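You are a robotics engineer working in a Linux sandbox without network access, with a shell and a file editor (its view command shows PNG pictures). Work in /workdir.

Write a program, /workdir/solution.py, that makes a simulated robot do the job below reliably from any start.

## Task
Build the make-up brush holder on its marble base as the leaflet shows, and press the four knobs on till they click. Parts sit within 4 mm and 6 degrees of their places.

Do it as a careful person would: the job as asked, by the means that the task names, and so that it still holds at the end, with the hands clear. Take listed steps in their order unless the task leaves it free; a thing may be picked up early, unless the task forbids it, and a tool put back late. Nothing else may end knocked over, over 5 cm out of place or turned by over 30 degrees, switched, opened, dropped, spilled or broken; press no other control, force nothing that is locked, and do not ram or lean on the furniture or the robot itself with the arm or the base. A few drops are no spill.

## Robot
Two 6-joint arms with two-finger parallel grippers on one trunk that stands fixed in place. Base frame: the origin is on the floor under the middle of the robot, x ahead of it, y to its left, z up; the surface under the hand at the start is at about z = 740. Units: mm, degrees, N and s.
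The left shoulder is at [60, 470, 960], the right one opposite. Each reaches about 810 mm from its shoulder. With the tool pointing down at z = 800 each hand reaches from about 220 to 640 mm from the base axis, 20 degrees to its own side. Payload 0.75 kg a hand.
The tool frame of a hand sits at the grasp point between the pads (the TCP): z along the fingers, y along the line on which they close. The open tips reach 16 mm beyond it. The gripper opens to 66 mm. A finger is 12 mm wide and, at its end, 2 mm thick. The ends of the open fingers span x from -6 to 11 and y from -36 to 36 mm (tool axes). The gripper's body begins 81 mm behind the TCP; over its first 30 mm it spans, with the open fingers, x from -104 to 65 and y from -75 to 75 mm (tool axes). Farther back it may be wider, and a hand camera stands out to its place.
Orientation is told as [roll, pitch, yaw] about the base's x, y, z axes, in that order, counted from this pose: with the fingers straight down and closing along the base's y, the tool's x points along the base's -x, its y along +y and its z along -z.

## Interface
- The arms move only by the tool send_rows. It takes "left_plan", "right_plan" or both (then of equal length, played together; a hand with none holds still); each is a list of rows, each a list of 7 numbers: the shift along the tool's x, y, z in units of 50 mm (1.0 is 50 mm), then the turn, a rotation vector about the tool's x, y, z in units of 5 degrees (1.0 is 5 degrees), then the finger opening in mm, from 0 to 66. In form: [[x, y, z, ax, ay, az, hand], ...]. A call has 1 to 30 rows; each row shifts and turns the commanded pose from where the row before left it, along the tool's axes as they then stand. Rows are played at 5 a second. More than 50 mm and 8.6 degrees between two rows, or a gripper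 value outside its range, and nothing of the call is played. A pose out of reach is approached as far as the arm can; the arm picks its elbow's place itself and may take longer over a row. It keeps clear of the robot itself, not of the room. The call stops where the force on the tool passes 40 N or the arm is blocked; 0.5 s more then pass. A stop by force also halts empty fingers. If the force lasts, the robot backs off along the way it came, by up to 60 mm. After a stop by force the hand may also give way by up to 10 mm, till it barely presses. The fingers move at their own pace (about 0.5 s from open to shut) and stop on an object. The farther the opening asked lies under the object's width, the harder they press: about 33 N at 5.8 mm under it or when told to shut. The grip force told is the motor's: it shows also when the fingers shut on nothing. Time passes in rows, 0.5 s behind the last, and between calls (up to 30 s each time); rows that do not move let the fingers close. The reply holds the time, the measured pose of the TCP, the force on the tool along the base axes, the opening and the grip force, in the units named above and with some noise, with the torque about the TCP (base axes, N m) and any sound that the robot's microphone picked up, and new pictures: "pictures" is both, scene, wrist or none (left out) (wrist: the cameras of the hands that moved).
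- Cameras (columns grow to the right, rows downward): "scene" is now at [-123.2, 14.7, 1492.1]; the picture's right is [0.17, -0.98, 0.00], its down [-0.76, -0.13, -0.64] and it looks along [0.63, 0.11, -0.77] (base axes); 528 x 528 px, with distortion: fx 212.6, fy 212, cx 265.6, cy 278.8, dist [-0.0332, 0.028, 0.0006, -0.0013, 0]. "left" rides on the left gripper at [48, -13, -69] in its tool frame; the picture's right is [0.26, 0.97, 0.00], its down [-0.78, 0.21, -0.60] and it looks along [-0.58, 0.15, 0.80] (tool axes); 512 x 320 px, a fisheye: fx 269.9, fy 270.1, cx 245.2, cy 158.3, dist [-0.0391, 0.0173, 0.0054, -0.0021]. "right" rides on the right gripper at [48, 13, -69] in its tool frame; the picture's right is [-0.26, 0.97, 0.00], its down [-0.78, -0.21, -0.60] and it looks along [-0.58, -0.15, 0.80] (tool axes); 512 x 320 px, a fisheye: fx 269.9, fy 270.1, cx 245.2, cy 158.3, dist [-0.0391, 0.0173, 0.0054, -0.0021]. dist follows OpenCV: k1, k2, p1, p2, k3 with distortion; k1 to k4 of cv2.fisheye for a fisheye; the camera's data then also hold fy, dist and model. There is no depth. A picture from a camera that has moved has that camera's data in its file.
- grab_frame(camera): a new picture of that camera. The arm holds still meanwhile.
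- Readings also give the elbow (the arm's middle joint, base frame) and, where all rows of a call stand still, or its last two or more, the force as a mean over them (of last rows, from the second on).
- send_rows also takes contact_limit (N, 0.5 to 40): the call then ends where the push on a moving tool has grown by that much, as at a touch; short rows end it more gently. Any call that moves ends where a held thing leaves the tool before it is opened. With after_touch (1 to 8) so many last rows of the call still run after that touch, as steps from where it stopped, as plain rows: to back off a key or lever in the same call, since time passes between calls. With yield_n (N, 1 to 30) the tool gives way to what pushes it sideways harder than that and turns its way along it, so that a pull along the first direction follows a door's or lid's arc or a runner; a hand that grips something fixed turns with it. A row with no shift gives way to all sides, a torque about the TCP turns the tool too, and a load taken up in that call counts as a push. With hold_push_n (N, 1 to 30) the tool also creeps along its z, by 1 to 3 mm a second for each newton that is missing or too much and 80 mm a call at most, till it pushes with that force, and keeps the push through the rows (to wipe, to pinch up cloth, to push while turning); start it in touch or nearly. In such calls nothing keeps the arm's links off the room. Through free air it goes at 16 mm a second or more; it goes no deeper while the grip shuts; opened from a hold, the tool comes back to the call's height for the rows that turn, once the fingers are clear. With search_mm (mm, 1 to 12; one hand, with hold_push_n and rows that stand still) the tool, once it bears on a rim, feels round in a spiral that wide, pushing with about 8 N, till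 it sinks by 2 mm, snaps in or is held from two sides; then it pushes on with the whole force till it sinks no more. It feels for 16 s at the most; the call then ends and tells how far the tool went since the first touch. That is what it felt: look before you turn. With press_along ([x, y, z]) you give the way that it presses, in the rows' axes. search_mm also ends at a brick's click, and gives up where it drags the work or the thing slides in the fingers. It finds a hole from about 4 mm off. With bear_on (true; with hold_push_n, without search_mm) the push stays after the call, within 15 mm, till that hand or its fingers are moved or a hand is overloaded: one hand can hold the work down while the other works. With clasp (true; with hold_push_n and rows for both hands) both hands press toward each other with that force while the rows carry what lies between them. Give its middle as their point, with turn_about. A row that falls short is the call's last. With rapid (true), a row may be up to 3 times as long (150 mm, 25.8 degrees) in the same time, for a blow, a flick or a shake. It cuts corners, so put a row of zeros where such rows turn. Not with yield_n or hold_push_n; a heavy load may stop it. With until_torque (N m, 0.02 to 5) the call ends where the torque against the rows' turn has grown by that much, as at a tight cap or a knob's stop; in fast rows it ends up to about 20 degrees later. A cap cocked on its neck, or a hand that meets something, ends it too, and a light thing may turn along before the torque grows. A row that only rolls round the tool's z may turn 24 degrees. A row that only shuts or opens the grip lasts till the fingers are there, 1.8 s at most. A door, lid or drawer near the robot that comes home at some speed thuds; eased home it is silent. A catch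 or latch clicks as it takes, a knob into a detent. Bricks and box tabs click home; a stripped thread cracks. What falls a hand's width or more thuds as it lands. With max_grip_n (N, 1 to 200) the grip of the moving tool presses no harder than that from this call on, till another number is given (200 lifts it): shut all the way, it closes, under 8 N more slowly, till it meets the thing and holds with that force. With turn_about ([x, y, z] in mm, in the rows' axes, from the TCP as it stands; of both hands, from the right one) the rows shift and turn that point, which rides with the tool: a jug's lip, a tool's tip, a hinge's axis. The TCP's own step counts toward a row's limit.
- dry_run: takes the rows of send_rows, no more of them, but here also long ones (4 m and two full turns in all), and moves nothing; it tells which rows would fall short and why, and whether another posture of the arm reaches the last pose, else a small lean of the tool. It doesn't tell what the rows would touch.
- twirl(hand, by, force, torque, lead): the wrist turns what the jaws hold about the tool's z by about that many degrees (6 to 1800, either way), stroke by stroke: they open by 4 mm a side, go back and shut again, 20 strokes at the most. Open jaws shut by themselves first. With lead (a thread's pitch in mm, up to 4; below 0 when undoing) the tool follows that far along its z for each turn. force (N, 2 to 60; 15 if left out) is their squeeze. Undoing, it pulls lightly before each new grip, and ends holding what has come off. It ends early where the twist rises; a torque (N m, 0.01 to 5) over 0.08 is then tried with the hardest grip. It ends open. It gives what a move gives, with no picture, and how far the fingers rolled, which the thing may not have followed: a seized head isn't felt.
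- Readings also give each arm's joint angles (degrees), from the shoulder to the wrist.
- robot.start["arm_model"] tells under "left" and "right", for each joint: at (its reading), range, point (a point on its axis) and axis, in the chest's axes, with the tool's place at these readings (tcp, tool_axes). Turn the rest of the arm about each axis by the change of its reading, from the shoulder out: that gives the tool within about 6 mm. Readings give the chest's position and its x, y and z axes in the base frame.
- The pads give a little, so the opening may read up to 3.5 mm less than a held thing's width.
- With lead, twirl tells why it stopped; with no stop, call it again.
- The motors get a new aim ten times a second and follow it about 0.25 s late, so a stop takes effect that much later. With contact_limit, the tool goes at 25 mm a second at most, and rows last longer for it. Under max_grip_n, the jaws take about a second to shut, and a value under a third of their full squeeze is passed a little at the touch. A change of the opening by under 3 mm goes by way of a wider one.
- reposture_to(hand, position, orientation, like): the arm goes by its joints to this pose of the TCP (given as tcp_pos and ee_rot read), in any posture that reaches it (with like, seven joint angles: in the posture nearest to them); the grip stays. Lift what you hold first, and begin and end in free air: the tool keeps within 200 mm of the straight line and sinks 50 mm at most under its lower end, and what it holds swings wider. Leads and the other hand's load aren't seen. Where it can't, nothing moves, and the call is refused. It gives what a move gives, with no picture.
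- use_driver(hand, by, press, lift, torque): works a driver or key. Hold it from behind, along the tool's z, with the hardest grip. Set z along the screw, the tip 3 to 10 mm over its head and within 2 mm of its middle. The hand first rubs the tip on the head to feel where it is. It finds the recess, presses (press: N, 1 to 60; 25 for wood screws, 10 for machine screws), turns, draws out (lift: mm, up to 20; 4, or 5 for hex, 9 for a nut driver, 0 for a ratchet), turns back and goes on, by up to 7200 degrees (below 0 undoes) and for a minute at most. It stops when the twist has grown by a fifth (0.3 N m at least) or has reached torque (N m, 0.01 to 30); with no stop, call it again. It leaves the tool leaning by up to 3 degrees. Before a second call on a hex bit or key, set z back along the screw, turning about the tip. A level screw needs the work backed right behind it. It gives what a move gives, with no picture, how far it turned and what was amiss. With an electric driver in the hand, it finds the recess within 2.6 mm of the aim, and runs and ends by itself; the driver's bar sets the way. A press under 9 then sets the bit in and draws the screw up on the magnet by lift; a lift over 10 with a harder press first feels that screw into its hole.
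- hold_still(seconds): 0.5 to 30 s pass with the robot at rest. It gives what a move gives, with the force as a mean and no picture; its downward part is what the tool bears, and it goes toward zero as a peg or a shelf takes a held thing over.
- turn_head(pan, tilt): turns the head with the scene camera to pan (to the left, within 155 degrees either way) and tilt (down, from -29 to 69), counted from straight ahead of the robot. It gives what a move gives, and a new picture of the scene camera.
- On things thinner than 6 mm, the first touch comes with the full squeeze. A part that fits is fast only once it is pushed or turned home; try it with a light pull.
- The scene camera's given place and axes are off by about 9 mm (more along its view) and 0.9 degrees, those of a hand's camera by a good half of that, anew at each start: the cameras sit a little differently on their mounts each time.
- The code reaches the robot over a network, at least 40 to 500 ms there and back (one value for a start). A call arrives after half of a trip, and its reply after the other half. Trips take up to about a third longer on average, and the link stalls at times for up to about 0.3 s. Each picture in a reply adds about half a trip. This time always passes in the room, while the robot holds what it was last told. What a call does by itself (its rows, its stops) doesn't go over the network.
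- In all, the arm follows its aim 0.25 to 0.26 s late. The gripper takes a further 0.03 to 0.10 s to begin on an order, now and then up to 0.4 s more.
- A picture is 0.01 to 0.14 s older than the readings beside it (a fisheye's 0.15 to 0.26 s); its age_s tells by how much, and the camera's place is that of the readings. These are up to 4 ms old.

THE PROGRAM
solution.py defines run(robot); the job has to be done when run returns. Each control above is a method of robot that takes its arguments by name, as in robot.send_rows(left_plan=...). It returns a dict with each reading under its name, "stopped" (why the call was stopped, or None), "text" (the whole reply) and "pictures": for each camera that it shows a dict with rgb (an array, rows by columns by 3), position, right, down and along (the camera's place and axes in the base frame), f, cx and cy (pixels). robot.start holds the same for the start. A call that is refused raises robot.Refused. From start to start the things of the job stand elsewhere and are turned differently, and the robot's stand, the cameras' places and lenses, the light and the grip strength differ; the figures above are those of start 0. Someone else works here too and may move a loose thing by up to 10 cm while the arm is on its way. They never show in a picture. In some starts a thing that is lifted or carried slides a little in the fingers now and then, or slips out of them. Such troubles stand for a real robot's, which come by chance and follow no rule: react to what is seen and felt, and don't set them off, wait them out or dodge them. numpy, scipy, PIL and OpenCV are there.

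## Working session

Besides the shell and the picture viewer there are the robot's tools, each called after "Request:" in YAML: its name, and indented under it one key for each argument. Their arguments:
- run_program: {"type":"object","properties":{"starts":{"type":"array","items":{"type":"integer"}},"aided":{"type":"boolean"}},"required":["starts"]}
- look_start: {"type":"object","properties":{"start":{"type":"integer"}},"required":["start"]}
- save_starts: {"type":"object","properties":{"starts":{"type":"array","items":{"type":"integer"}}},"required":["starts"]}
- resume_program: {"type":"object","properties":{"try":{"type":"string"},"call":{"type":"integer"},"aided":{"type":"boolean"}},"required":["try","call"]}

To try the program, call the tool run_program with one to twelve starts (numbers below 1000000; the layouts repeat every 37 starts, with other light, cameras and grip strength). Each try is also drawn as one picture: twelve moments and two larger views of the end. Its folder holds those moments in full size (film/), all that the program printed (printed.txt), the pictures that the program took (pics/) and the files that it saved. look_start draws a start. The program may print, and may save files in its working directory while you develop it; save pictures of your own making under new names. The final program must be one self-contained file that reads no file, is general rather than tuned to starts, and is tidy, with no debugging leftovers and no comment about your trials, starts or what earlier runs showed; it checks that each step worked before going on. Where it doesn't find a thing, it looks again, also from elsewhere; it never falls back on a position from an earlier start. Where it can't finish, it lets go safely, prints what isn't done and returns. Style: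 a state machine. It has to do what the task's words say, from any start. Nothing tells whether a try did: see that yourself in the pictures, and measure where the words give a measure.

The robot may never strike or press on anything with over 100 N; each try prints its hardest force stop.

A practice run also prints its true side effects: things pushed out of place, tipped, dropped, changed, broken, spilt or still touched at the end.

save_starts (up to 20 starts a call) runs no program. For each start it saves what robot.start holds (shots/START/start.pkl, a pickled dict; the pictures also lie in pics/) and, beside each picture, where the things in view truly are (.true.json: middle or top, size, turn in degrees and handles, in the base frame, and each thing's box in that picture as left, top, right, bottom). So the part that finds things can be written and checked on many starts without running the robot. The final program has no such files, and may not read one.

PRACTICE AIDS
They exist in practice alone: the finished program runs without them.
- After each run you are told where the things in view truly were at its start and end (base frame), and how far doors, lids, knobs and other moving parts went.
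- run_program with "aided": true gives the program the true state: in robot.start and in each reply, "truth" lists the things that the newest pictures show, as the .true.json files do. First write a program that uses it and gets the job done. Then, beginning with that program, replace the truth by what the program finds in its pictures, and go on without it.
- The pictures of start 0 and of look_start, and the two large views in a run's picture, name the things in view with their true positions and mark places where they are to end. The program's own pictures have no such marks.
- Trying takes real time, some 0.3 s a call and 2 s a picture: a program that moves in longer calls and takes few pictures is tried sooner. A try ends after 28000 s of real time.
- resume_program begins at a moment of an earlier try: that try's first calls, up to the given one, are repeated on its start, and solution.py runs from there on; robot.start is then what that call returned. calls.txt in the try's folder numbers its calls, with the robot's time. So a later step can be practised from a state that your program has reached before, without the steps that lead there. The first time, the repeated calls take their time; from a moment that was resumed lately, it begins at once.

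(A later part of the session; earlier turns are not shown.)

```bash
cd /workdir; grep -n "svd\|linalg" src/*.py; cat src/c_filter.py
```

```text
src/a_geom.py:84:    return float(np.linalg.norm(v))
src/a_geom.py:89:    return v / (np.linalg.norm(v, axis=-1, keepdims=True) + 1e-12)
src/c_filter.py:23:        values, vectors = np.linalg.eigh((self.cov + self.cov.T) / 2)
src/c_filter.py:153:        self.local = self.local + np.r_[sigmas[:6] * (np.linalg.pinv(rates) @ shift), np.zeros(4)]
src/c_filter.py:216:            radius = np.linalg.norm(points - middle, axis=1).max()
src/c_filter.py:217:            near = np.flatnonzero(np.linalg.norm(np.cross(lines, middle), axis=1) < radius)
src/c_filter.py:236:        front = np.linalg.norm(r[:, :3] - C[:3, 3], axis=1) - 3
src/c_filter.py:246:        spacing = np.linalg.norm(along, axis=1) * r[:, 13]
src/c_filter.py:275:        size = np.linalg.norm(change, axis=-1)
src/c_filter.py:297:            z = z + np.linalg.solve(information, B.T @ (weight * pull) - z)
src/c_filter.py:328:        _, values, modes = np.linalg.svd(B, full_matrices=False)
src/c_filter.py:346:        self.belief.cov = root @ np.linalg.solve(information, root.T)
src/ca_find.py:124:        places = places[np.linalg.norm(places[:, :2] - places[0, :2], axis=1) > apart]
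src/cb_hunt.py:34:            seen = inside & (depth[v, u] > np.linalg.norm(points - shot.view.camera.place(), axis=-1))
src/e_plan.py:34:    return (np.linalg.norm(np.maximum(outside, 0), axis=-1) + np.minimum(outside.max(-1), 0)).min()
src/e_plan.py:71:    apart = np.linalg.norm(first[:, None, :3] - second[None, :, :3], axis=-1)
src/h_job.py:17:    return np.linalg.norm(terms, axis=0)
src/h_job.py:35:    return np.linalg.norm(points[:, None] - start - t[..., None] * way, axis=-1)
src/h_job.py:90:    cost = (strain(rig, places) ** 2 + np.linalg.norm(places[:, :2] - here[:2], axis=1) / 300
src/h_job.py:92:    slight = (np.linalg.norm(places[:, :2] - here[:2], axis=1) < 25) & (abs(places[:, 2] - here[2]) < 12)
src/h_job.py:261:            return (np.linalg.norm(places[:, :2] - place[:2], axis=1) < 170) & (abs(wrap(places[:, 2] - yaw)) < 44)
src/h_job.py:377:        reach = np.array([np.linalg.norm((spots - hand.chain.shoulder)[:, :2], axis=1) for hand in rig.hands])
src/h_job.py:378:        cost = (np.maximum(abs(reach.min(0) - 470) - 80, 0) + 0.25 * np.linalg.norm(spots - part.place(), axis=1)


# ---------------------------------------------------------------- what is known of the poses

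class Belief:
    """A Kalman filter over the arms' errors and the poses of the cameras and the parts."""

    def __init__(self):
        self.cov = np.zeros((0, 0))
        self.members = []

    def join(self, member, size):
        start = len(self.cov)
        self.cov = np.pad(self.cov, (0, size))
        self.members.append(member)
        return slice(start, start + size)

    def forget(self, slot, sigmas):
        self.cov[slot, :] = self.cov[:, slot] = 0
        self.cov[slot, slot] = np.diag(np.square(np.asarray(sigmas, float)))

    def root(self):
        values, vectors = np.linalg.eigh((self.cov + self.cov.T) / 2)
        keep = values > 1e-9
        return vectors[:, keep] * np.sqrt(values[keep])

    def correct(self, change):
        for member in self.members:
            member.correct(change[member.slot])

    def save(self):
        return [member.local.copy() for member in self.members], self.cov.copy()

    def restore(self, saved):
        for member, local in zip(self.members, saved[0]):
            member.local = local.copy()
        self.cov = saved[1].copy()


class Body:
    """A frame whose pose in its parent's frame is uncertain."""

    def __init__(self, belief, name, shape=None):
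        self.belief, self.name, self.shape = belief, name, shape
        self.slot = belief.join(self, 6)
        self.parent, self.local, self.placed = None, np.eye(4), False

    def put(self, parent, local, sigmas):
        self.parent, self.local, self.placed = parent, local, True
        self.belief.forget(self.slot, sigmas)

    def found(self):
        return self.placed and (not isinstance(self.parent, Body) or self.parent.found())

    def loosen(self, sigmas, about=None):
        """Adds doubt along the axes of this frame, or of the world pose given."""
        A = np.eye(6) if about is None else adjoint(inverse(self.pose()) @ about)
        self.belief.cov[self.slot, self.slot] += A @ np.diag(np.square(sigmas)) @ A.T

    def fade(self, keep, sigmas):
        """Lets a small random offset drift on."""
        self.local = twist(keep * twist_of(self.local))
        self.belief.cov[self.slot, :] *= keep
        self.belief.cov[:, self.slot] *= keep
        self.loosen(np.sqrt(1 - keep ** 2) * np.asarray(sigmas))

    def join(self, parent, shift=np.eye(4)):
        """Goes over to a parent, staying where it is or moving by a shift; its doubt stays as it lies."""
        T, A = self.pose() @ shift, np.eye(len(self.belief.cov))
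        A[self.slot] = adjoint(inverse(T)) @ (self.slope() - (0 if parent is None else parent.slope()))
        self.belief.cov = A @ self.belief.cov @ A.T
        self.parent, self.local = parent, T if parent is None else inverse(parent.pose()) @ T

    def correct(self, change):
        self.local = self.local @ twist(change)

    def pose(self):
        return self.local if self.parent is None else self.parent.pose() @ self.local

    def place(self):
        return self.pose()[:3, 3]

    def slope(self):
        """How the pose's twist about the world's origin depends on the filter's state."""
        A = np.zeros((6, len(self.belief.cov))) if self.parent is None else self.parent.slope()
        A[:, self.slot] += adjoint(self.pose())
        return A


class Chain:
    """An arm's kinematics; its state holds the joints' offsets and how they give under weight."""

    UPPER, FOREARM, HAND = np.array([59.6, 0.0, 300.0]), 300.0, 199.7
    LOWEST = np.array([-120, -60, 35, -130, 14, -168])
    HIGHEST = np.array([120, 68.5, 165, 130, 120, 168])
    ERRORS = [0, 0, 0, 0, 0, 0, 0.02, -0.1, -0.2, -0.2]
    ERROR_SIGMAS = [1.1, 0.9, 0.9, 2.6, 1.8, 2.6, 0.05, 0.12, 0.3, 0.5]

    def __init__(self, belief, shoulder):
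        self.belief, self.slot, self.shoulder = belief, belief.join(self, 10), shoulder
        self.local = np.array(self.ERRORS)
        belief.forget(self.slot, self.ERROR_SIGMAS)
        self.q, self.cache = np.zeros(6), (None, None)

    def walk(self, q):
        """The tool's pose, and the joints' points and axes, at angles q."""
        waist = turn([0, 0, q[0]])
        fore = waist @ turn([0, q[1] + q[2], 0])
        rolled = fore @ turn([0, 0, q[3]])
        R = rolled @ turn([0, q[4], 0]) @ turn([0, 0, q[5]])
        elbow = self.shoulder + waist @ turn([0, q[1], 0]) @ self.UPPER
        wrist = elbow + self.FOREARM * fore[:, 2]
        points = np.array([self.shoulder, self.shoulder, elbow, wrist, wrist, wrist])
        axes = np.array([UP, waist[:, 1], waist[:, 1], fore[:, 2], rolled[:, 1], R[:, 2]])
        return frame(wrist + self.HAND * R[:, 2], R), points, axes

    def forward(self, q):
        return self.walk(q)[0]

    def solve(self, T):
        """The angles that give pose T with the elbow up; a stretched arm if it is too far."""
        x, y, h = T[:3, 3] - self.HAND * T[:3, 2] - self.shoulder
        a, b, r = norm(self.UPPER), self.FOREARM, np.hypot(x, y)
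        crook = np.arctan2(self.UPPER[0], self.UPPER[2])
        bend = np.arccos(np.clip((r * r + h * h - a * a - b * b) / (2 * a * b), -1, 1))
        lift = np.arctan2(r, h) - np.arctan2(b * np.sin(bend), a + b * np.cos(bend))
        q = np.degrees([np.arctan2(y, x), lift - crook, bend + crook])
        M = (turn([0, 0, q[0]]) @ turn([0, q[1] + q[2], 0])).T @ T[:3, :3]
        wrist = [np.arctan2(M[1, 2], M[0, 2]), np.arccos(np.clip(M[2, 2], -1, 1)), np.arctan2(M[2, 1], -M[2, 0])]
        return np.r_[q, np.degrees(wrist)]

    def jacobian(self, q, point):
        _, points, axes = self.walk(q)
        return np.r_[np.cross(axes, point - points).T * RAD, axes.T]

    def loads(self, q):
        """The rough torques of the arm's weight on the four joints that bear it."""
        T, points, axes = self.walk(q)
        arms = np.array([points[2], points[3], apply(T, (-8, 0, -110))]) - points[1:5, None]
        masses = np.array([(0.55, 0.6, 0.85), (0, 0.6, 0.85), (0, 0, 0.85), (0, 0, 0.85)])
        moment = (arms * masses[..., None]).sum(1)
        return (moment[:, 0] * axes[1:5, 1] - moment[:, 1] * axes[1:5, 0]) * 0.00981

    def error(self, q):
        """True angles less read angles."""
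        return self.local[:6] + np.r_[0, self.local[6:] * self.loads(q), 0]

    def loosen(self, shift=(0, 0, 0)):
        """Gives up some of what has been learnt of the joints' offsets, and changes them to shift the tool."""
        sigmas = np.array(self.ERROR_SIGMAS)
        self.belief.cov[self.slot, self.slot] += np.diag(np.square(0.45 * sigmas))
        rates = self.jacobian(self.q, self.pose()[:3, 3])[:3] * sigmas[:6]
        self.local = self.local + np.r_[sigmas[:6] * (np.linalg.pinv(rates) @ shift), np.zeros(4)]

    def correct(self, change):
        self.local = self.local + change

    def pose(self):
        key = self.q.tobytes() + self.local.tobytes()
        if self.cache[0] != key:
            self.cache = key, self.forward(self.q + self.error(self.q))
        return self.cache[1]

    def slope(self):
        J = self.jacobian(self.q + self.error(self.q), np.zeros(3))
        A = np.zeros((6, len(self.belief.cov)))
        A[:, self.slot] = np.c_[J, J[:, 1:5] * self.loads(self.q)]
        return A


def blocked(eye, points, bodies):
    """Tells which points lie behind a part."""
    result = np.zeros(len(points), bool)
    for body in bodies if len(points) else ():
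        into = inverse(body.pose())
        origin = apply(into, eye)
        ray = apply(into, points) - origin + 1e-9
        boxes = np.reshape(body.shape.boxes, (-1, 2, 3))
        a, b = (boxes[:, None, 0] + 0.2 - origin) / ray, (boxes[:, None, 1] - 0.2 - origin) / ray
        enter, leave = np.minimum(a, b).max(-1), np.maximum(a, b).min(-1)
        result |= ((enter < leave) & (enter < 1) & (leave > 0)).any(0)
    return result


class View:
    """One picture, and the fit of the parts' edges to it."""

    PIXEL_SIGMA, FAR = 0.4, 5000.0

    def __init__(self, pic, camera, bodies, hulls):
        self.pic, self.camera, self.bodies, self.belief = pic, camera, bodies, camera.belief
        self.image = cv2.GaussianBlur(pic["rgb"].astype(np.float32), (0, 0), 0.6)
        self.rng = np.random.default_rng(0)
        depth = np.where(cv2.blur(pic["rgb"].max(-1), (3, 3)) < 7, 0, self.depth_of(hulls))
        self.depth = cv2.erode(depth, np.ones((7, 7), np.uint8), borderValue=0)
        self.hidden = (self.depth < self.FAR).astype(np.uint8)
        self.support = self.exposed = self.matched = 0.0

    def pixels(self, points):
        return project(self.pic, apply(inverse(self.camera.pose()), points))

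    def cells(self, points):
        """The columns and rows at which points show, and whether they are in the picture."""
        u, v = np.moveaxis(np.round(self.pixels(points)).astype(int), -1, 0)
        inside = (u >= 0) & (u < self.image.shape[1]) & (v >= 0) & (v < self.image.shape[0])
        return u * inside, v * inside, inside

    def depth_of(self, hulls):
        """For each pixel, how far away the nearest of the convex pieces is."""
        rows, columns = self.image.shape[:2]
        lines = rays(self.pic, np.dstack(np.meshgrid(np.arange(0.5, columns, 2), np.arange(0.5, rows, 2))))
        depth, into = np.full(len(lines), self.FAR, np.float32), inverse(self.camera.pose())
        for hull in hulls:
            points = apply(into, hull)
            middle = points.mean(0)
            radius = np.linalg.norm(points - middle, axis=1).max()
            near = np.flatnonzero(np.linalg.norm(np.cross(lines, middle), axis=1) < radius)
            planes = np.unique(ConvexHull(points).equations.round(5), axis=0)
            slant = planes[:, :3] @ lines[near].T + 1e-12
            hit = -planes[:, 3:] / slant
            enter, leave = np.where(slant < 0, hit, 0).max(0), np.where(slant > 0, hit, self.FAR).min(0)
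            depth[near] = np.minimum(depth[near], np.where(enter < leave, enter, self.FAR))
        return cv2.resize(depth.reshape(rows // 2, -1), (columns, rows), interpolation=cv2.INTER_NEAREST)

    def edges(self, bodies):
        """The visible edge points of the bodies (pixel, normal, contrast, depth), their shares and slopes."""
        C = self.camera.pose()
        rows = []
        for k, body in enumerate(bodies):
            T = body.pose()
            r = body.shape.seen_from(apply(inverse(T), C[:3, 3]))
            R = T[:3, :3].T
            rows.append(np.c_[apply(T, r[:, :3]), r[:, 3:6] @ R, r[:, 6:9] @ R, r[:, 9:], np.full(len(r), k)])
        r = np.concatenate(rows)
        u, v, inside = self.cells(r[:, :3])
        front = np.linalg.norm(r[:, :3] - C[:3, 3], axis=1) - 3
        keep = inside & (self.depth[v, u] > front) & (unit(r[:, :3] - C[:3, 3]) @ C[:3, 2] > 0.3)
        keep[keep] = ~blocked(C[:3, 3], r[keep, :3], {*self.bodies, *bodies})
        r, uv, front = r[keep], self.pixels(r[keep, :3]), front[keep]
        rate = np.stack([self.pixels(r[:, :3] + 0.05 * e) - uv for e in np.eye(3)], -1) / 0.05
        along = np.einsum("nij,nj->ni", rate, r[:, 3:6])
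        normal = unit(np.c_[-along[:, 1], along[:, 0]])
        pull = np.einsum("ni,nij->nj", normal, rate)
        sign = np.where((pull * r[:, 6:9]).sum(1) < 0, -1.0, 1.0)[:, None]
        normal, pull = normal * sign, pull * sign
        spacing = np.linalg.norm(along, axis=1) * r[:, 13]
        share = r[:, 12] * np.clip(spacing / 1.5, 0.1, 1) * self.clearness(uv, normal, spacing, r[:, 14] > 0)
        lever = np.c_[pull, np.cross(r[:, :3], pull) * RAD]
        slope, owner, own = np.zeros((len(r), len(self.belief.cov))), r[:, 15].astype(int), self.camera.slope()
        for k, body in enumerate(bodies):
            slope[owner == k] = lever[owner == k] @ (body.slope() - own)
        keep = share > 0
        return np.c_[uv, normal, r[:, 9:12], front][keep], share[keep], slope[keep]

    @staticmethod
    def clearness(uv, normal, spacing, rim):
        """Less trust for edge points with a parallel edge right beside them."""
        uv, normal = uv.astype(np.float32), normal.astype(np.float32)
        tangent = np.c_[-normal[:, 1], normal[:, 0]]
        across = abs(normal @ uv.T - (normal * uv).sum(1)[:, None])
        along = abs(tangent @ uv.T - (tangent * uv).sum(1)[:, None])
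        near = (across < 2.8) & (along < 0.6 * spacing[None]) & (abs(normal @ normal.T) > 0.9)
        np.fill_diagonal(near, False)
        return np.where(near.any(1), np.where(rim, 0.35, 0.1), 1.0)

    def peaks(self, marks, reach, faint):
        """Offsets and merits of the strongest steps in colour along each normal; a faint one has half the merit."""
        uv, normal, contrast, depth = np.split(marks, [2, 4, 7], axis=1)
        steps = np.arange(-reach - 1.5, reach + 1.51, 0.5)
        line = uv[:, None] + normal[:, None] * steps[None, :, None]
        side = np.c_[-normal[:, 1], normal[:, 0]][:, None]
        profile = sum(sample(self.image, line + side * k) for k in (-1.5, 0, 1.5)) / 3
        change = profile[:, 3:] - profile[:, :-3]
        change = (change[:, 1:] + change[:, :-1]) / 2
        size = np.linalg.norm(change, axis=-1)
        relative = change / (profile[:, 2:-2] + 18)
        plain = np.sqrt(np.square(relative).mean(-1))
        fitting = (relative * contrast[:, None]).sum(-1)
        strength = np.where(fitting > -0.25 * plain, 0.7 * plain + np.maximum(fitting, 0), 0.25 * plain)
        strength[sample(self.depth, line[:, 2:-2], True) < depth] = 0
        a, b, c = size[:, :-2], size[:, 1:-1], size[:, 2:]
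        merit = np.square(strength[:, 1:-1])
        merit = merit / (merit + faint ** 2) * ((b >= a) & (b > c))
        offset = steps[3:-3] + 0.25 * (a - c) / np.minimum(a - 2 * b + c, -1e-6)
        best = np.argsort(-merit, axis=1)[:, :int(3 + reach / 3)]
        return np.take_along_axis(offset, best, 1), np.take_along_axis(merit, best, 1)

    def settle(self, z, B, base, share, offset, merit, widths):
        """Lets the edges slide into the nearest peaks; gives state, information and matches."""
        for width in widths:
            miss = offset - (B @ z - base)[:, None]
            near = merit * np.exp(-0.5 * np.square(miss / width))
            total = near.sum(1)
            weight = share * total / (total + 0.25) / max(self.PIXEL_SIGMA, 0.6 * width) ** 2
            pull = (near * miss).sum(1) / (total + 1e-9)
            information = np.eye(len(z)) + B.T @ (B * weight[:, None])
            z = z + np.linalg.solve(information, B.T @ (weight * pull) - z)
        return z, information, near.max(1)

    def search(self, B, share, offset, merit, reach):
        """The state, among many drawn from the prior, whose edges best meet the peaks."""
        scale = np.sqrt(np.square(B).sum(1).mean())
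        widths = [w for w in (4.0, 2.6, 1.7, 1.1) if w < 0.5 * scale] + [0.9, 0.9]
        grid = np.arange(-reach, reach + 0.1, 0.5)
        table = (merit[..., None] * np.exp(-0.5 * np.square((offset[..., None] - grid) / widths[0]))).max(1)
        table = ((table - table.mean(1, keepdims=True)) * share[:, None]).astype(np.float32)
        table[:, [0, -1]] = 0
        draws = self.rng.normal(0, 1.3, (int(np.clip(400 * scale, 300, 5000)), B.shape[1]))
        draws[:, 8:] *= 0.4
        draws[0] = 0
        cells = np.clip(((draws @ B.T).astype(np.float32) + reach) * 2 + 0.5, 0, len(grid) - 1).astype(np.int32)
        scores = table[np.arange(len(B)), cells].sum(1) - 0.05 * np.square(draws[:, :8]).sum(1)
        results = []
        for k in [0, *np.argsort(-scores)[:int(np.clip(4 * scale, 6, 24))]]:
            z, _, match = self.settle(draws[k], B, 0.0, share, offset, merit, np.repeat(widths, 2))
            results.append((share @ match - 0.12 * z @ z, z))
        return max(results, key=lambda result: result[0])[1]

    def fit(self, bodies, need=0.4, least=3.0):
        """Updates the belief from the bodies' edges; False, and no change, if they are not there."""
        saved, root = self.belief.save(), self.belief.root()
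        marks, share, slope = self.edges(bodies)
        self.support, self.exposed = 0.0, share.sum()
        if share.sum() < least:
            return False
        B, faint = slope @ root, max(body.shape.faint for body in bodies)
        reach = int(np.clip(3.5 * np.sqrt(np.square(B).sum(1)).max(), 4, 45))
        _, values, modes = np.linalg.svd(B, full_matrices=False)
        modes = modes[:max(1, int((values > 0.05 * np.sqrt(len(B))).sum()))].T
        few = slice(None, None, 1 + len(B) // 700)
        z = modes @ self.search((B @ modes)[few], share[few] * few.step, *self.peaks(marks[few], reach, faint), reach)
        self.belief.correct(root @ z)
        for widths in ((1.6, 1.6, 1.2, 1.0), (1.0, 0.8, 0.7, 0.7, 0.7)):
            marks, share, slope = self.edges(bodies)
            if share.sum() < least:
                self.belief.restore(saved)
                return False
            B = slope @ root
            new, information, match = self.settle(z, B, B @ z, share, *self.peaks(marks, 4, faint), widths)
            self.belief.correct(root @ (new - z))
            z = new
        self.support, self.exposed = share @ match / share.sum(), share.sum()
        if self.support < need or norm(z) > 7.5:
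            self.belief.restore(saved)
            return False
        self.belief.cov = root @ np.linalg.solve(information, root.T)
        return True


def guess(body, doubt, about=None, shift=np.eye(4)):
    """A function that moves the body by the shift and makes its pose less certain."""
    def make():
        body.join(body.parent, shift)
        body.loosen(doubt, about)

    return make


def confirm(views, body, guesses, need=0.3, enough=0.52, bias=0.07, least=3, also=()):
    """Fits a body, and any others, under one guess after another until it matches well enough, and keeps the best.

    The first guess is favoured by the bias. Gives the number of the guess kept, counted from 1,
    False if the body is not there, and None if it is hidden. Further guesses are made only if the least
    length of its edges should show. Each view notes how much of it has matched.
    """
    belief = body.belief
    start, most, chosen = belief.save(), -np.inf, False
    for number, make in enumerate(guesses, 1):
        belief.restore(start)
        make()
        fitted = [view for view in views if view.fit([body, *also], need if number == 1 else max(need, 0.4))]
        total = sum(view.exposed for view in views)
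        matches = [view.support * view.exposed * (view in fitted) for view in views]
        quality = (sum(matches) - 0.3 * sum(view.exposed for view in fitted)) / (total + 4)
        if number == 1:
            best, exposed = (belief.save(), matches), max(view.exposed for view in views)
        if fitted and quality > most + (bias if chosen == 1 else 0.01):
            best, most, chosen = (belief.save(), matches), quality, number
        if exposed < least or sum(matches) > enough * total:
            break
    belief.restore(best[0])
    for view, matched in zip(views, best[1]):
        view.matched = matched
    return chosen or (False if exposed > max(5, least) else None)
```

```bash
cd /workdir; cat src/h_job.py; ls runs | tail -20; cat tmp/ck.py; cat tmp/mk.sh
```

```text
# ---------------------------------------------------------------- where the base should stand

def jut(half, yaw):
    """How far the corner of a turned square stands out along x."""
    return half * (abs(np.cos(yaw * RAD)) + abs(np.sin(yaw * RAD)))


def strain(rig, places):
    """How hard the arms find it to reach all seats of a base at these places (x, y, yaw)."""
    terms = [np.maximum(216 - places[:, 0] + jut(PITCH, places[:, 2]), 0) / 7]
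    for hand, askew_cost, limit, scale in ((rig.left, -0.8, 490, 25), (rig.right, 1.1, 610, 40)):
        x, y = (places[:, :2] - hand.chain.shoulder[:2]).T
        askew = abs(wrap(places[:, 2] - np.degrees(np.arctan2(y, x)), 90))
        terms.append(np.maximum(np.hypot(x, y) + askew_cost * askew - limit, 0) / scale)
    return np.linalg.norm(terms, axis=0)


def outline_of(points):
    return cv2.convexHull(points.astype(np.float32))[:, 0].astype(float) if len(points) else points


def inset_in(outline, points):
    """How far the points lie inside a convex outline that runs anticlockwise."""
    along = unit(np.roll(outline, -1, 0) - outline)
    inward = np.c_[-along[:, 1], along[:, 0]]
    return (points @ inward.T - (outline * inward).sum(1)).min(-1)


def off_path(points, start, ends):
    """The distances of points from the lines that lead from a start to each end."""
    way = ends - start
    t = np.clip((points - start) @ way.T / (np.square(way).sum(1) + 1e-9), 0, 1)
    return np.linalg.norm(points[:, None] - start - t[..., None] * way, axis=-1)


def plan_slide(rig, base, goal):
    """The hand and the grasp, on a free socket's wall, with which the base can be slid to the goal."""
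    things, options = rig.obstacles(base), []
    path = [base.pose(), *between(base.pose(), goal, 50, 15)]
    for hand, (cost, grasp) in itertools.product(rig.hands, BASE.grasps):
        spare = min(15, *(ease(hand, T @ grasp) for T in path))
        trailing = norm((path[0] @ grasp)[:2, 3] - goal[:2, 3]) - norm(path[0][:2, 3] - goal[:2, 3])
        if spare > 1:
            options.append((cost - spare + 0.15 * trailing, len(options), hand, grasp))
    for _, _, hand, grasp in sorted(options)[:20]:
        if min(room(backed(T @ grasp, back), 18, things) for T in path for back in (0, 40)) > 4:
            return hand, grasp
    return None


def clear_slide(base, goal, things):
    """Whether the base can slide to the goal without coming near the things."""
    rim = square(BASE_HALF, -12, np.linspace(-60, 45, 8))
    needed = min(10.0, clearance(apply(base.pose(), rim), things) - 1)
    return all(clearance(apply(T, rim), things, 12) >= needed for T in between(base.pose(), goal, 20, 7)[::-1])


def shoves(rig, base):
    """Ways of pushing the base a little: hand, its pose in the base's frame and goal; best first."""
    fitted = [thing for thing in rig.obstacles() if thing.parent is base]
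    things, options = [thing for thing in rig.obstacles(base) if thing not in fitted], []
    for yaw, distance in itertools.product(QUARTERS, (45, 75, 105)):
        goal = base.pose() @ frame(yaw=yaw) @ frame((distance, 0, 0)) @ frame(yaw=-yaw)
        cost = strain(rig, np.array([[*goal[:2, 3], yaw_of(goal)]]))[0] ** 2 + distance / 100
        options += [(cost, yaw, goal)] * clear_slide(base, goal, things)
    for _, yaw, goal in sorted(options, key=lambda option: option[0]):
        for tilt, hand in itertools.product((32, 39, 25, 46), rig.hands):
            touch = frame(yaw=yaw) @ pinch((-BASE_HALF - 5, 0, -8), 0, tilt)
            first = base.pose() @ before_touch(touch)
            path = [backed(first, 50), first, *between(first, goal @ touch, 40, 15)]
            if (min(ease(hand, T) for T in path) > 2 and min(room(T, 50, things) for T in path) > 1
                    and room(base.pose() @ touch, 50, fitted) > 1):
                yield hand, touch, goal
                break


def before_touch(touch):
    return shifted(touch, 14 * unit(touch[:3, 3] * (1, 1, 0)))


def base_goals(rig, base, table, knobs):
    """Poses to which the base can be slid, better than its own and best first, with the knobs in the way."""
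    here = np.r_[base.place()[:2], yaw_of(base.pose())]
    yaws = here[2] + np.arange(-28, 29, 7)
    places = np.array(list(itertools.product(range(250, 560, 10), range(-30, 230, 10), yaws)))
    spots = np.reshape([knob.place()[:2] for knob in knobs], (-1, 2))
    in_way = off_path(spots, here[:2], places[:, :2]) < 105
    cost = (strain(rig, places) ** 2 + np.linalg.norm(places[:, :2] - here[:2], axis=1) / 300
            + abs(places[:, 2] - here[2]) / 100 + 0.5 * in_way.sum(0))
    slight = (np.linalg.norm(places[:, :2] - here[:2], axis=1) < 25) & (abs(places[:, 2] - here[2]) < 12)
    cost[slight | (inset_in(table, places[:, :2]) < np.maximum(72, jut(BASE_HALF, places[:, 2])))] = np.inf
    fixtures = [thing for thing in rig.obstacles() if not isinstance(thing, Part)]
    for k in np.argsort(cost)[:(cost < 0.8 * strain(rig, here[None])[0] ** 2 - 0.2).sum()]:
        goal = frame((*places[k, :2], base.place()[2]), yaw=places[k, 2])
        if clear_slide(base, goal, fixtures):
            yield goal, [knob for knob, near in zip(knobs, in_way[:, k]) if near]


# ---------------------------------------------------------------- the job

ORDER = [WHITE, TEAL] + [POST] * 4 + [PANE] * 4 + [FRAME] + [KNOB] * 4
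# Where the hands look from: x, y, heading and tilt.
SURVEY = [("left", 280, 330, 0, 0), ("left", 280, 110, 0, 0), ("right", 280, -330, 0, 0), ("right", 280, -110, 0, 0),
          ("right", 280, -70, 0, -12), ("right", 420, -130, 50, 0), ("right", 430, -240, 0, 0),
          ("right", 390, -430, 20, 0), ("right", 280, -280, -20, -15), ("left", 280, 110, -10, -15),
          ("left", 420, 130, -50, 0), ("left", 430, 240, 0, 0), ("left", 390, 430, -20, 0)]


class Build:
    """The job as a state machine: each state is a method that returns the next state."""

    MOST_ATTEMPTS, MOST_SETBACKS = 14, 7

    def __init__(self, robot):
        self.rig = rig = Rig(robot)
        self.base, self.leaflet = Part(rig, BASE), rig.add("leaflet", leaflet_shape())
        self.rack, self.board = rig.add("rack", RACK), rig.add("board", BOARD)
        self.parts = [Part(rig, kind) for kind in ORDER]
        for slot, plate in enumerate(self.of(TEAL) + self.of(WHITE) + self.of(PANE)):
            plate.put(self.rack, frame((0, 40 * slot, 13)), [1.2, 0.7, 0.3, 1.5, 0.1, 0.5])
        for y, post in zip((84, 28, -28, -84), self.of(POST)):
            post.put(self.board, frame((0, y, 12)), [0.4, 0.4, 0.3, 0.3, 0.3, 1.0])
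        self.of(FRAME)[0].put(self.board, frame((-100, 55, 21)), [1.0, 1.0, 0.3, 0.1, 0.1, 1.0])
        self.bare, self.table, self.brinks = np.zeros((0, 2)), np.zeros((0, 2)), np.zeros((2, len(BRINKS)))
        self.leaflet_score, self.misses, self.vain_eyes = 0.5, [], []
        self.part = self.hand = self.fitter = self.trouble = self.last_seen = None
        self.shifts = self.setbacks = 0

    def run(self):
        state = self.wake
        while state:
            try:
                state = state()
            except (Trouble, self.rig.robot.Refused) as trouble:
                self.trouble, self.setbacks = trouble, self.setbacks + 1
                if state == self.finish:
                    state = self.report
                elif state == self.give_up:
                    state = self.finish
                else:
                    state = self.recover if self.setbacks <= self.MOST_SETBACKS else self.give_up

    # What is known

    def of(self, kind):
        return [part for part in self.parts if part.kind is kind]

    def built(self, kind):
        return [part for part in self.of(kind) if part.seat is not None]

    def loose(self, kind):
        return [part for part in self.of(kind) if part.seat is None and part.found()]

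    def due(self):
        """The sort of part that the leaflet asks for next."""
        return next((part.kind for part in self.parts if part.seat is None), None)

    def members(self, holder):
        return [part for part in self.parts if part.parent is holder and part.placed]

    def free_places(self, kind):
        """Where on the base parts of this sort are still to go."""
        places = square(PITCH, 0, (0 if kind is PANE else PITCH,)) if len(self.of(kind)) > 1 else np.zeros((1, 3))
        return [place for place in places if all(norm(part.seat[:2, 3] - place[:2]) > 9 for part in self.built(kind))]

    def vacancy(self, kind, place):
        """The seat at a place (as poses in the base's frame), its mates and the points to watch."""
        posts = self.built(POST)
        if kind is WHITE:
            return [frame(-GROOVE_DEPTH * UP, yaw=yaw) for yaw in QUARTERS], [], [(-37, 0, 6), (37, 0, 6), (0, 0, 40)]
        if kind is TEAL:
            white, = self.built(WHITE)
            return [white.seat @ frame(yaw=yaw) for yaw in (90, 270)], [white], [(0, 0, z) for z in (6, 40, 80)]
        if kind is FRAME:
            return [frame(POST_TOP * UP, yaw=yaw) for yaw in QUARTERS], posts, square(PITCH, 18, (PITCH,))
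        if kind is POST:
            return [frame(place - SOCKET_DEPTH * UP, yaw=yaw) for yaw in QUARTERS], [], [(0, 0, 13), (0, 0, 32)]
        if kind is PANE:
            mates = [post for post in posts if norm(post.seat[:2, 3] - place[:2]) < 50]
            return [frame(place, yaw=bearing(place) + yaw) for yaw in (90, 270)], mates, [(-38, 0, 85), (38, 0, 85)]
        top = place + (POST_TOP + FRAME_HEIGHT + 1) * UP
        return [frame(top, yaw=yaw) for yaw in range(0, 360, 20)], self.built(FRAME), [(0, 0, 8), (0, 0, 25)]

    # Looking round

    def take_in(self, hand):
        """Notes all that the hand's camera shows of the table and of the things not yet found."""
        if not hand.calibrated:
            self.rig.calibrate(hand)
        view, = self.rig.look(hand)
        colours = Colours(view, self.rig.woods)
        for holder in (self.base, self.board, self.rack):
            edged = [body for body in (holder, *self.members(holder)) if len(body.shape.rows)]
            if edged and holder.placed:
                view.fit(edged, need=0.45, least=12)
            elif edged:
                locate(colours, holder, self.members(holder), BASE_HEIGHT * (holder is self.base))
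        dots = self.leaflet.shape.dots + (0, 0, TABLE_Z, 0, 0)
        for place in colours.spot(dots, lambda places: abs(places[:, 2]) < 50, self.leaflet_score)[:1]:
            self.leaflet.put(None, frame((*place[:2], TABLE_Z), yaw=place[2]), np.zeros(6))
            self.leaflet_score = colours.score(dots, place[None])[0]
        self.note_table(colours)
        self.note_knobs(colours)

    def note_table(self, colours):
        """Widens the table's outline by the wood in a picture, but not past its edge: the floor may look like it."""
        self.bare, self.brinks = outline_of(np.r_[self.bare, colours.table()]), self.brinks + colours.brinks()
        near, slope = BRINKS[np.argmax(BRINKS[:, 0] * self.brinks[0] / (self.brinks[1] + 20))]  # rather the inner one
        x, y = self.bare.T
        self.table = outline_of(np.c_[np.maximum(x, near + slope * y), y])

    def note_knobs(self, colours):
        """Notes the loose knobs in a picture, passing over what other things and earlier misses account for."""
        taken, eye = [knob for knob in self.of(KNOB) if knob.parent is not None], colours.view.camera.place()
        holders = [holder for holder in (self.board, self.rack) if holder.placed]
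        fitted = np.reshape([knob.centre() for knob in taken], (-1, 3))
        for xy in colours.knobs(KNOB.shape):
            place = np.array([*xy, TABLE_Z + 9 * (clearance(np.array([(*xy, TABLE_Z + 4)]), holders) < 0)])
            top = place[None] + 14 * UP
            others = [thing for thing in self.rig.obstacles() if thing not in self.of(KNOB) or thing in taken]
            if blocked(eye, top, others)[0] or (off_path(fitted, eye, top) < 18).any():
                continue
            free = [knob for knob in self.of(KNOB) if knob not in taken]
            apart = [norm(knob.place() - place) if knob.placed else 32 for knob in free]
            if free and min(apart) <= 32 and sum(norm(miss - place) < 14 for miss in self.misses) < 2:
                taken.append(free[int(np.argmin(apart))])
                taken[-1].put(None, frame(place), [8, 8, 0.5, 0, 0, 0])
                taken[-1].studies = 0

    def missing(self):
        """What has to be found before the job can go on."""
        wanted = [self.base] + [part for part in self.parts if part.seat is None and part.kind is not KNOB]
        return [part for part in wanted if not part.found()] or (self.due() is KNOB and not self.loose(KNOB))

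    def unclicked(self):
        """Whether a knob on its pin has not been heard to click, or has been heard to leave its catch."""
        return self.rig.sounds.count("snap") - self.rig.sounds.count("pop") < len(self.built(KNOB))

    def on_table(self, points, inset):
        """Which points lie well inside the table. The floor may look like it, so they keep near the parts' holders."""
        sides = [apply(holder.pose(), corners_of(*holder.shape.span()))[:, 1] for holder in (self.board, self.rack)]
        between_holders = (points[:, 1] > np.min(sides) - 70) & (points[:, 1] < np.max(sides))
        return between_holders & (inset_in(self.table, points) > inset)

    def nearest_hand(self, place):
        empty = [hand for hand in self.rig.hands if not hand.load]
        return min(empty, key=lambda hand: norm(hand.chain.shoulder - place))

    def refind(self, thing):
        """Looks down on the place of a thing that may have been moved. False if it is not found."""
        place, yaw, members = thing.place(), yaw_of(thing.pose()), self.members(thing)
        hand = self.nearest_hand(place)
        give_way(self.rig.other(hand))
        middle = np.mean([body.place() for body in members or [thing]], 0) + 20 * UP
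        go_look(hand, middle, 300, 58, merit=away_from(self.vain_eyes))
        colours = Colours(self.rig.look(hand)[0], self.rig.woods)

        def near(places):
            return (np.linalg.norm(places[:, :2] - place[:2], axis=1) < 170) & (abs(wrap(places[:, 2] - yaw)) < 44)

        if thing in self.of(KNOB):
            thing.placed = False
            self.note_knobs(colours)
            return thing.placed
        found = locate(colours, thing, members, BASE_HEIGHT * (thing is self.base), near)
        self.vain_eyes = [] if found else self.vain_eyes + [hand.camera.place()]
        if thing is self.base:
            self.note_knobs(colours)
        return found

    def shoot_round(self, centre, distance):
        """Views of a place from three sides."""
        hand, shots = self.nearest_hand(centre), []
        give_way(self.rig.other(hand))
        for stand in self.rig.stands:
            go_look(hand, centre, distance, 55, merit=away_from([shot.view.camera.place() for shot in shots]))
            shots.append(self.rig.shoot(hand, stand))
< truncated lines 280-394 >
...n self.rig.hands}
        self.part, self.hand, self.fitter, self.last_seen = part, None, None, part.centre()
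        for spot in self.free_spots(part, goal):
            for poses in stages(part, spot):
                plans = [(*plan_move(hand, part, poses, options[hand]), hand) for hand in options]
                _, grasp, index, hand = max(plans, key=lambda plan: plan[0])
                if grasp is not None and (part.kind is not self.due() or self.handy(part, poses[index])):
                    self.hand = hand
                    pick(hand, part, grasp)
                    return set_down(hand, poses[index])
        raise Trouble(f"the {part.name} or its seat is out of reach")

    def plan_for(self, part, hand, place):
        """The score and grasp with which the hand takes the part to a place, and what is known of that seat."""
        seats, mates, sights = self.vacancy(part.kind, place)
        score, grasp, index = plan_move(hand, part, [self.base.pose() @ seat for seat in seats])
        return score, part, hand, grasp, seats[index or 0], mates, sights

    def with_sequel(self, plan):
        """A post's plan with the scores of the later posts added, since it may bar the sockets behind it."""
        score, post, _, grasp, seat, *_ = plan
        before = post.parent, post.local
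        post.parent, post.local, post.seat = self.base, seat, seat
        if grasp is not None and self.loose(POST):
            score += max(self.best_plan(self.loose(POST)[0])[0], -200)
        post.parent, post.local, post.seat = *before, None
        return score, *plan[1:]

    def best_plan(self, part):
        """The plan of the hand that suits the part best. Each fills the seat farthest from it, if that works out."""
        hands, places = self.rig.hands, self.free_places(part.kind)
        far = [max(places, key=lambda place: norm(apply(self.base.pose(), place) - hand.chain.shoulder))
               for hand in hands]
        plans = [self.plan_for(part, hand, place) for hand, place in zip(hands, far)]
        if part.kind is POST:
            plans = [self.with_sequel(plan) for plan in plans]
            if max(plan[0] for plan in plans) < -100:
                others = [self.with_sequel(self.plan_for(part, hand, place)) for hand, place in zip(hands, far[::-1])]
                plans += [plan for plan in others if plan[0] > -100]
        return max(plans, key=lambda plan: plan[0])

    def fetch(self):
        """Picks up a part of the sort that is due: one that is astray first, and of the knobs the hardest to reach."""
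        kind, self.fitter = self.due(), None
        if self.unclicked():
            return self.press_again
        if kind is None:
            return self.finish
        parts = sorted(self.loose(kind), key=lambda part: (part.parent is not None, -lean_of(part.pose()) // 20))
        plans = map(self.best_plan, parts)
        if kind is KNOB:
            plan = min(plans, key=lambda plan: plan[0])
        else:
            plan = next((plan for plan in plans if plan[3] is not None), None)
        if plan is None or plan[3] is None:
            self.part, self.setbacks = plan[1] if plan else parts[0], self.setbacks + 1
            self.hand, self.last_seen = None, self.part.centre()
            if self.setbacks in range(3, self.MOST_SETBACKS) and not self.graspable(self.part, self.base.pose()):
                return self.shove
            self.restage(self.part, self.base.pose())
            return self.fetch if self.setbacks <= self.MOST_SETBACKS else self.give_up
        _, self.part, self.hand, grasp, *target = plan
        self.last_seen = self.part.centre()
        pick(self.hand, self.part, grasp)
        self.fitter = Fitter(self.hand, self.base, *target)
        self.fitter.watch()
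        return self.carry

    def carry(self):
        f = self.fitter
        for height in [None] if f.engaged() else f.stops():
            if height:
                travel(f.hand, f.above(height))
            if norm(f.watcher.camera.place() - f.lookout) > 40:  # it has had to give way
                f.watch()
            f.look(slide=2.0)
        return self.seat

    def seat(self):
        """Makes one attempt to seat the part and looks at what came of it; now and then from a new side."""
        f = self.fitter
        if f.attempts >= (4 if f.kind is KNOB else self.MOST_ATTEMPTS):
            self.trouble, self.setbacks = f"the {f.kind.name} would not go in", self.setbacks + 1
            if f.kind is not KNOB or self.setbacks > self.MOST_SETBACKS:
                return self.give_up
            self.put_back()
            return self.study
        f.attempts += 1
        home = ROUTINES[f.kind](f, f.attempts - 1)
        f.look(slide=0.8)
        if f.kind is KNOB and f.clicked() or f.seated() and (home or f.kind not in (WHITE, KNOB)):
            return self.release
        return self.seat if f.attempts % 3 else self.change_view

    def change_view(self):
        f = self.fitter
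        f.shunned = [*f.shunned[-1:], f.lookout]
        f.watch()
        return self.carry

    def release(self):
        f = self.fitter
        resting = f.seat @ lean_white(f) if f.kind is WHITE else f.seat
        f.part.seat = f.seat
        f.part.put(self.base, resting, SEAT_DOUBTS.get(f.kind, LEAN_DOUBTS)[0 if f.kind is WHITE else -1])
        let_go(f.hand)
        return self.check

    def check(self):
        """Sees that the part has stayed in its seat."""
        f = self.fitter
        f.hand.grip(66.0, 2)
        views = self.rig.look(f.watcher, f.hand)
        confirm_base(views, self.base)
        if confirm_seated(views, f.part) is False:
            raise Gone(f.part)
        if f.kind is TEAL and confirm_seated(views, f.mates[0]) is False:
            self.part, self.last_seen = f.mates[0], f.mates[0].centre()
            raise Gone(self.part)
        self.setbacks, self.fitter = 0, None
        return self.survey

    def recover(self):
        """After a setback: keeps what is still held, and has the things concerned found again."""
        hand, part, trouble = self.hand, self.part, self.trouble
        load = hand.load if hand else None
        if load is self.base:
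            self.leave_base()
        elif load and hand.holds(load.kind):
            return self.carry_on
        elif load:
            self.last_seen = part.centre()
            part.go_back()
            if part.kind is KNOB:
                part.put(None, frame((*self.last_seen[:2], TABLE_Z)), np.zeros(6))
            let_go(hand)
        for hand in self.rig.hands:
            if room(hand.pose(), hand.width, self.rig.obstacles()) < 15:
                let_go(hand)
        self.fitter = None
        if isinstance(trouble, Gone) and trouble.thing is self.base or part is self.base:
            self.base.placed = self.refind(self.base)
        elif part is None or isinstance(trouble, Awkward):
            pass
        elif part.kind is KNOB:
            return self.study if isinstance(trouble, Unclear) else self.seek_knob(dropped=bool(load))
        elif load or part.parent not in (self.board, self.rack) or self.setbacks > 1 or not self.refind(part.parent):
            return self.search
        return self.survey

    def carry_on(self):
        """Goes on with the part that is still in the fingers."""
        if self.fitter is None:
            self.put_back()
            return self.survey
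        if isinstance(self.trouble, Gone) and self.trouble.thing is self.base:
            self.refind(self.base)
        return self.change_view

    def seek_knob(self, dropped):
        """Looks for a knob anew, unless it is on its pin. A place that has failed twice is passed over for a while."""
        knob = self.part
        if knob.seat is not None and self.unclicked() and isinstance(self.trouble, Gone):
            knob.seat = None
            knob.put(None, frame((*knob.place()[:2], TABLE_Z)), np.zeros(6))
        if knob.seat is not None:
            return self.survey
        self.misses += [] if dropped else [knob.place()]
        return self.study if self.refind(knob) and dropped else self.survey

    def study(self):
        """Looks at a knob from three sides to tell whether it stands, or how it lies."""
        knob, place = self.part, self.part.place()
        shots = self.shoot_round(knob.centre(), 120)
        guesses = [guess(knob, KNOB_DOUBT, frame(knob.centre()))] + knob_guesses(knob)
        found = confirm([shot.view for shot in shots], knob, guesses, enough=1.0, bias=0.0)
        knob.placed, knob.studies = bool(found) and any(shot.shows(knob) for shot in shots), knob.studies + 1
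        self.misses += [] if knob.placed else [place]
        return self.survey

    def press_again(self):
        """Takes hold of the seated knobs in turn, the last one first, and presses them till the click is heard."""
        for knob in sorted(self.built(KNOB), key=lambda knob: knob is not self.part):
            plans = [(*plan_move(hand, knob, [knob.pose()]), hand) for hand in self.rig.hands]
            _, grasp, _, hand = max(plans, key=lambda plan: plan[0])
            if self.unclicked() and grasp is not None:
                self.part, self.hand, knob.studies = knob, hand, 2
                reach_for(hand, knob, shifted(grasp, 3 * UP), KNOB.opening, 28)
                hand.grip(0, 3)
                for force in (3, 7, 11):
                    if self.unclicked():
                        hand.glide(shifted(hand.pose(), -4 * UP), push=-force * UP, free=False)
                hand.opening = KNOB.opening
                let_go(hand)
        if self.unclicked():
            raise Trouble("a knob would not click")
        return self.survey

    def search(self):
        """Finds a part that has gone missing, and any of its neighbours that it has upset."""
        lost, centre = self.part, np.array([*self.last_seen[:2], TABLE_Z + 40])
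        shots = self.shoot_round(centre, 240 if self.setbacks % 2 else 320)
        views = [shot.view for shot in shots]
        near = [part for part in self.parts if part.seat is None and part.kind is not KNOB and part is not lost
                and part.placed and norm(part.centre() - centre) < 190]
        for part in near:
            part.placed = confirm(views, part, [guess(part, doubt) for doubt in LEAN_DOUBTS], need=0.36) is not False
        if lost.placed:
            found = confirm(views, lost, [guess(lost, doubt) for doubt in LEAN_DOUBTS], need=0.48)
            lost.placed = bool(found) and False not in [shot.shows(lost) for shot in shots]
        seat, lost.seat = lost.seat, lost.seat if lost.placed else None
        for part in sorted([lost] + near, key=lambda part: part.kind is not FRAME):
            if not part.placed:
                part.placed = Hunt(shots, part, self.rig.obstacles()).find(centre, 200) or part is not lost
        if not lost.placed and lost.origin is None and lost.parent is not None:  # its holder may have been mistaken
            lost.placed, lost.parent.placed = True, False
        elif not lost.placed:
            raise Trouble(f"the {lost.name} was not found")
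        if seat is not None and at_seat(lost.kind, inverse(self.base.pose() @ seat) @ lost.pose()):
            lost.seat = seat
            lost.put(self.base, seat, LEAN_DOUBTS[-1])
        return self.survey

    def put_back(self):
        holder, local = self.part.origin
        f = self.fitter
        if f and f.engaged():
            f.lift(f.kind.entry + 12)
            if f.height() < f.kind.entry + 2:
                raise Trouble(f"the {f.kind.name} is stuck")
        self.fitter = None
        set_down(self.hand, local if holder is None else holder.pose() @ local)
        if holder is not None:
            self.part.go_back()

    def give_up(self):
        """Puts a part that is still held back where it came from."""
        if self.hand and self.hand.load is self.base:
            self.leave_base()
        elif self.hand and self.hand.load:
            self.put_back()
        return self.finish

    def finish(self):
        for hand in self.rig.hands:
            if hand.load:
                let_go(hand)
        for hand in self.rig.hands:
            hand.opening = 66.0
            travel(hand, rest_pose(hand))
        return self.report

    def report(self):
        left = [part.name for part in self.parts if part.seat is None]
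        left += ["a knob's click"] * self.unclicked()
        print(f"Not done ({self.trouble}): " + ", ".join(left) if left else "The holder is built.")


def run(robot):
    Build(robot).run()
039_start1126
039_start1127
039_start1128
039_start1129
039_start1130
039_start1131
039_start1132
039_start1133
040_start1126
040_start1128
040_start1134
040_start1135
040_start1136
040_start1137
040_start1138
040_start1139
040_start1140
040_start1141
040_start1143
040_start1144
import sys,os,glob,pickle;sys.path.insert(0,'/workdir/tmp')
os.chdir('/workdir/tmp')
import dsol as S
from dsol import *
class Fake:
    Refused=type('Refused',(Exception,),{})
    def dry_run(self,**k):return {'text':'every row is in reach'}
S.ROBOT[0]=Fake()
def load(run,n):
    fs=sorted(glob.glob(f'/workdir/runs/{run}/ck_*.pkl'));f=[f for f in fs if int(f[-8:-4])<=n][-1]
    b,name=S.restore(f);print(f[-11:],name);return b
import json
def replay(b,run,n):
    """sets the hands' readings to those of call n and returns views of that call's pictures"""
    L={e['n']:e for e in pickle.load(open(f'/workdir/runs/{run}/log.pkl','rb'))}
    for h in b.rig.hands:h.read(L[n]['reply'])
    vs=[];num=sorted({int(os.path.basename(f).split('_')[0]) for f in glob.glob(f'/workdir/runs/{run}/pics/*.png')})[1:]
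    n=num[[k for k in L if L[k]['args'].get('pictures')=='wrist'].index(n)]
    for h in b.rig.hands:
        p=f'/workdir/runs/{run}/pics/{n:03d}_{h.side}'
        if os.path.exists(p+'.png'):
            pic=json.load(open(p+'.json'));pic['rgb']=cv2.imread(p+'.png')[...,::-1].copy()
            v=View(pic,h.camera,b.rig.obstacles(),b.rig.hulls(h));v.nv=900+len(vs);v.who=h.side[0];v.fitted=[];vs.append(v)
    return vs
def zoom(v,body,name,half=40,s=10):
    c=v.pixels(apply(body.pose(),body.shape.cloud().mean(0)));x0,y0=(c-half).astype(int)
    im=np.pad(v.pic['rgb'][...,::-1],((half*2,)*2,(half*2,)*2,(0,0)))[y0+2*half:y0+4*half,x0+2*half:x0+4*half]
    im=cv2.resize(im.copy(),None,fx=s,fy=s,interpolation=cv2.INTER_CUBIC)
    m,share,sl=v.edges([body]);off,mer=v.peaks(m,4,body.shape.faint);uv,n=m[:,:2],m[:,2:4]
    for p,nn,o,m in zip(uv,n,off,mer):
        P=lambda q:tuple(int(a) for a in (q-(x0,y0)+.5)*s)
        cv2.circle(im,P(p),2,(0,255,0),-1)
        for oo,mm in zip(o,m):
            if mm>0.15:cv2.circle(im,P(p+nn*oo),2,(0,0,255) if mm>.5 else (255,0,0),-1)
    cv2.imwrite(name,(255*(im[::-1,::-1]/255.)**.75).astype(np.uint8))
cd /workdir; cat src/*.py > tmp/dsol.py; printf '\n\n' >> tmp/dsol.py; cat tmp/dbg.py >> tmp/dsol.py
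```

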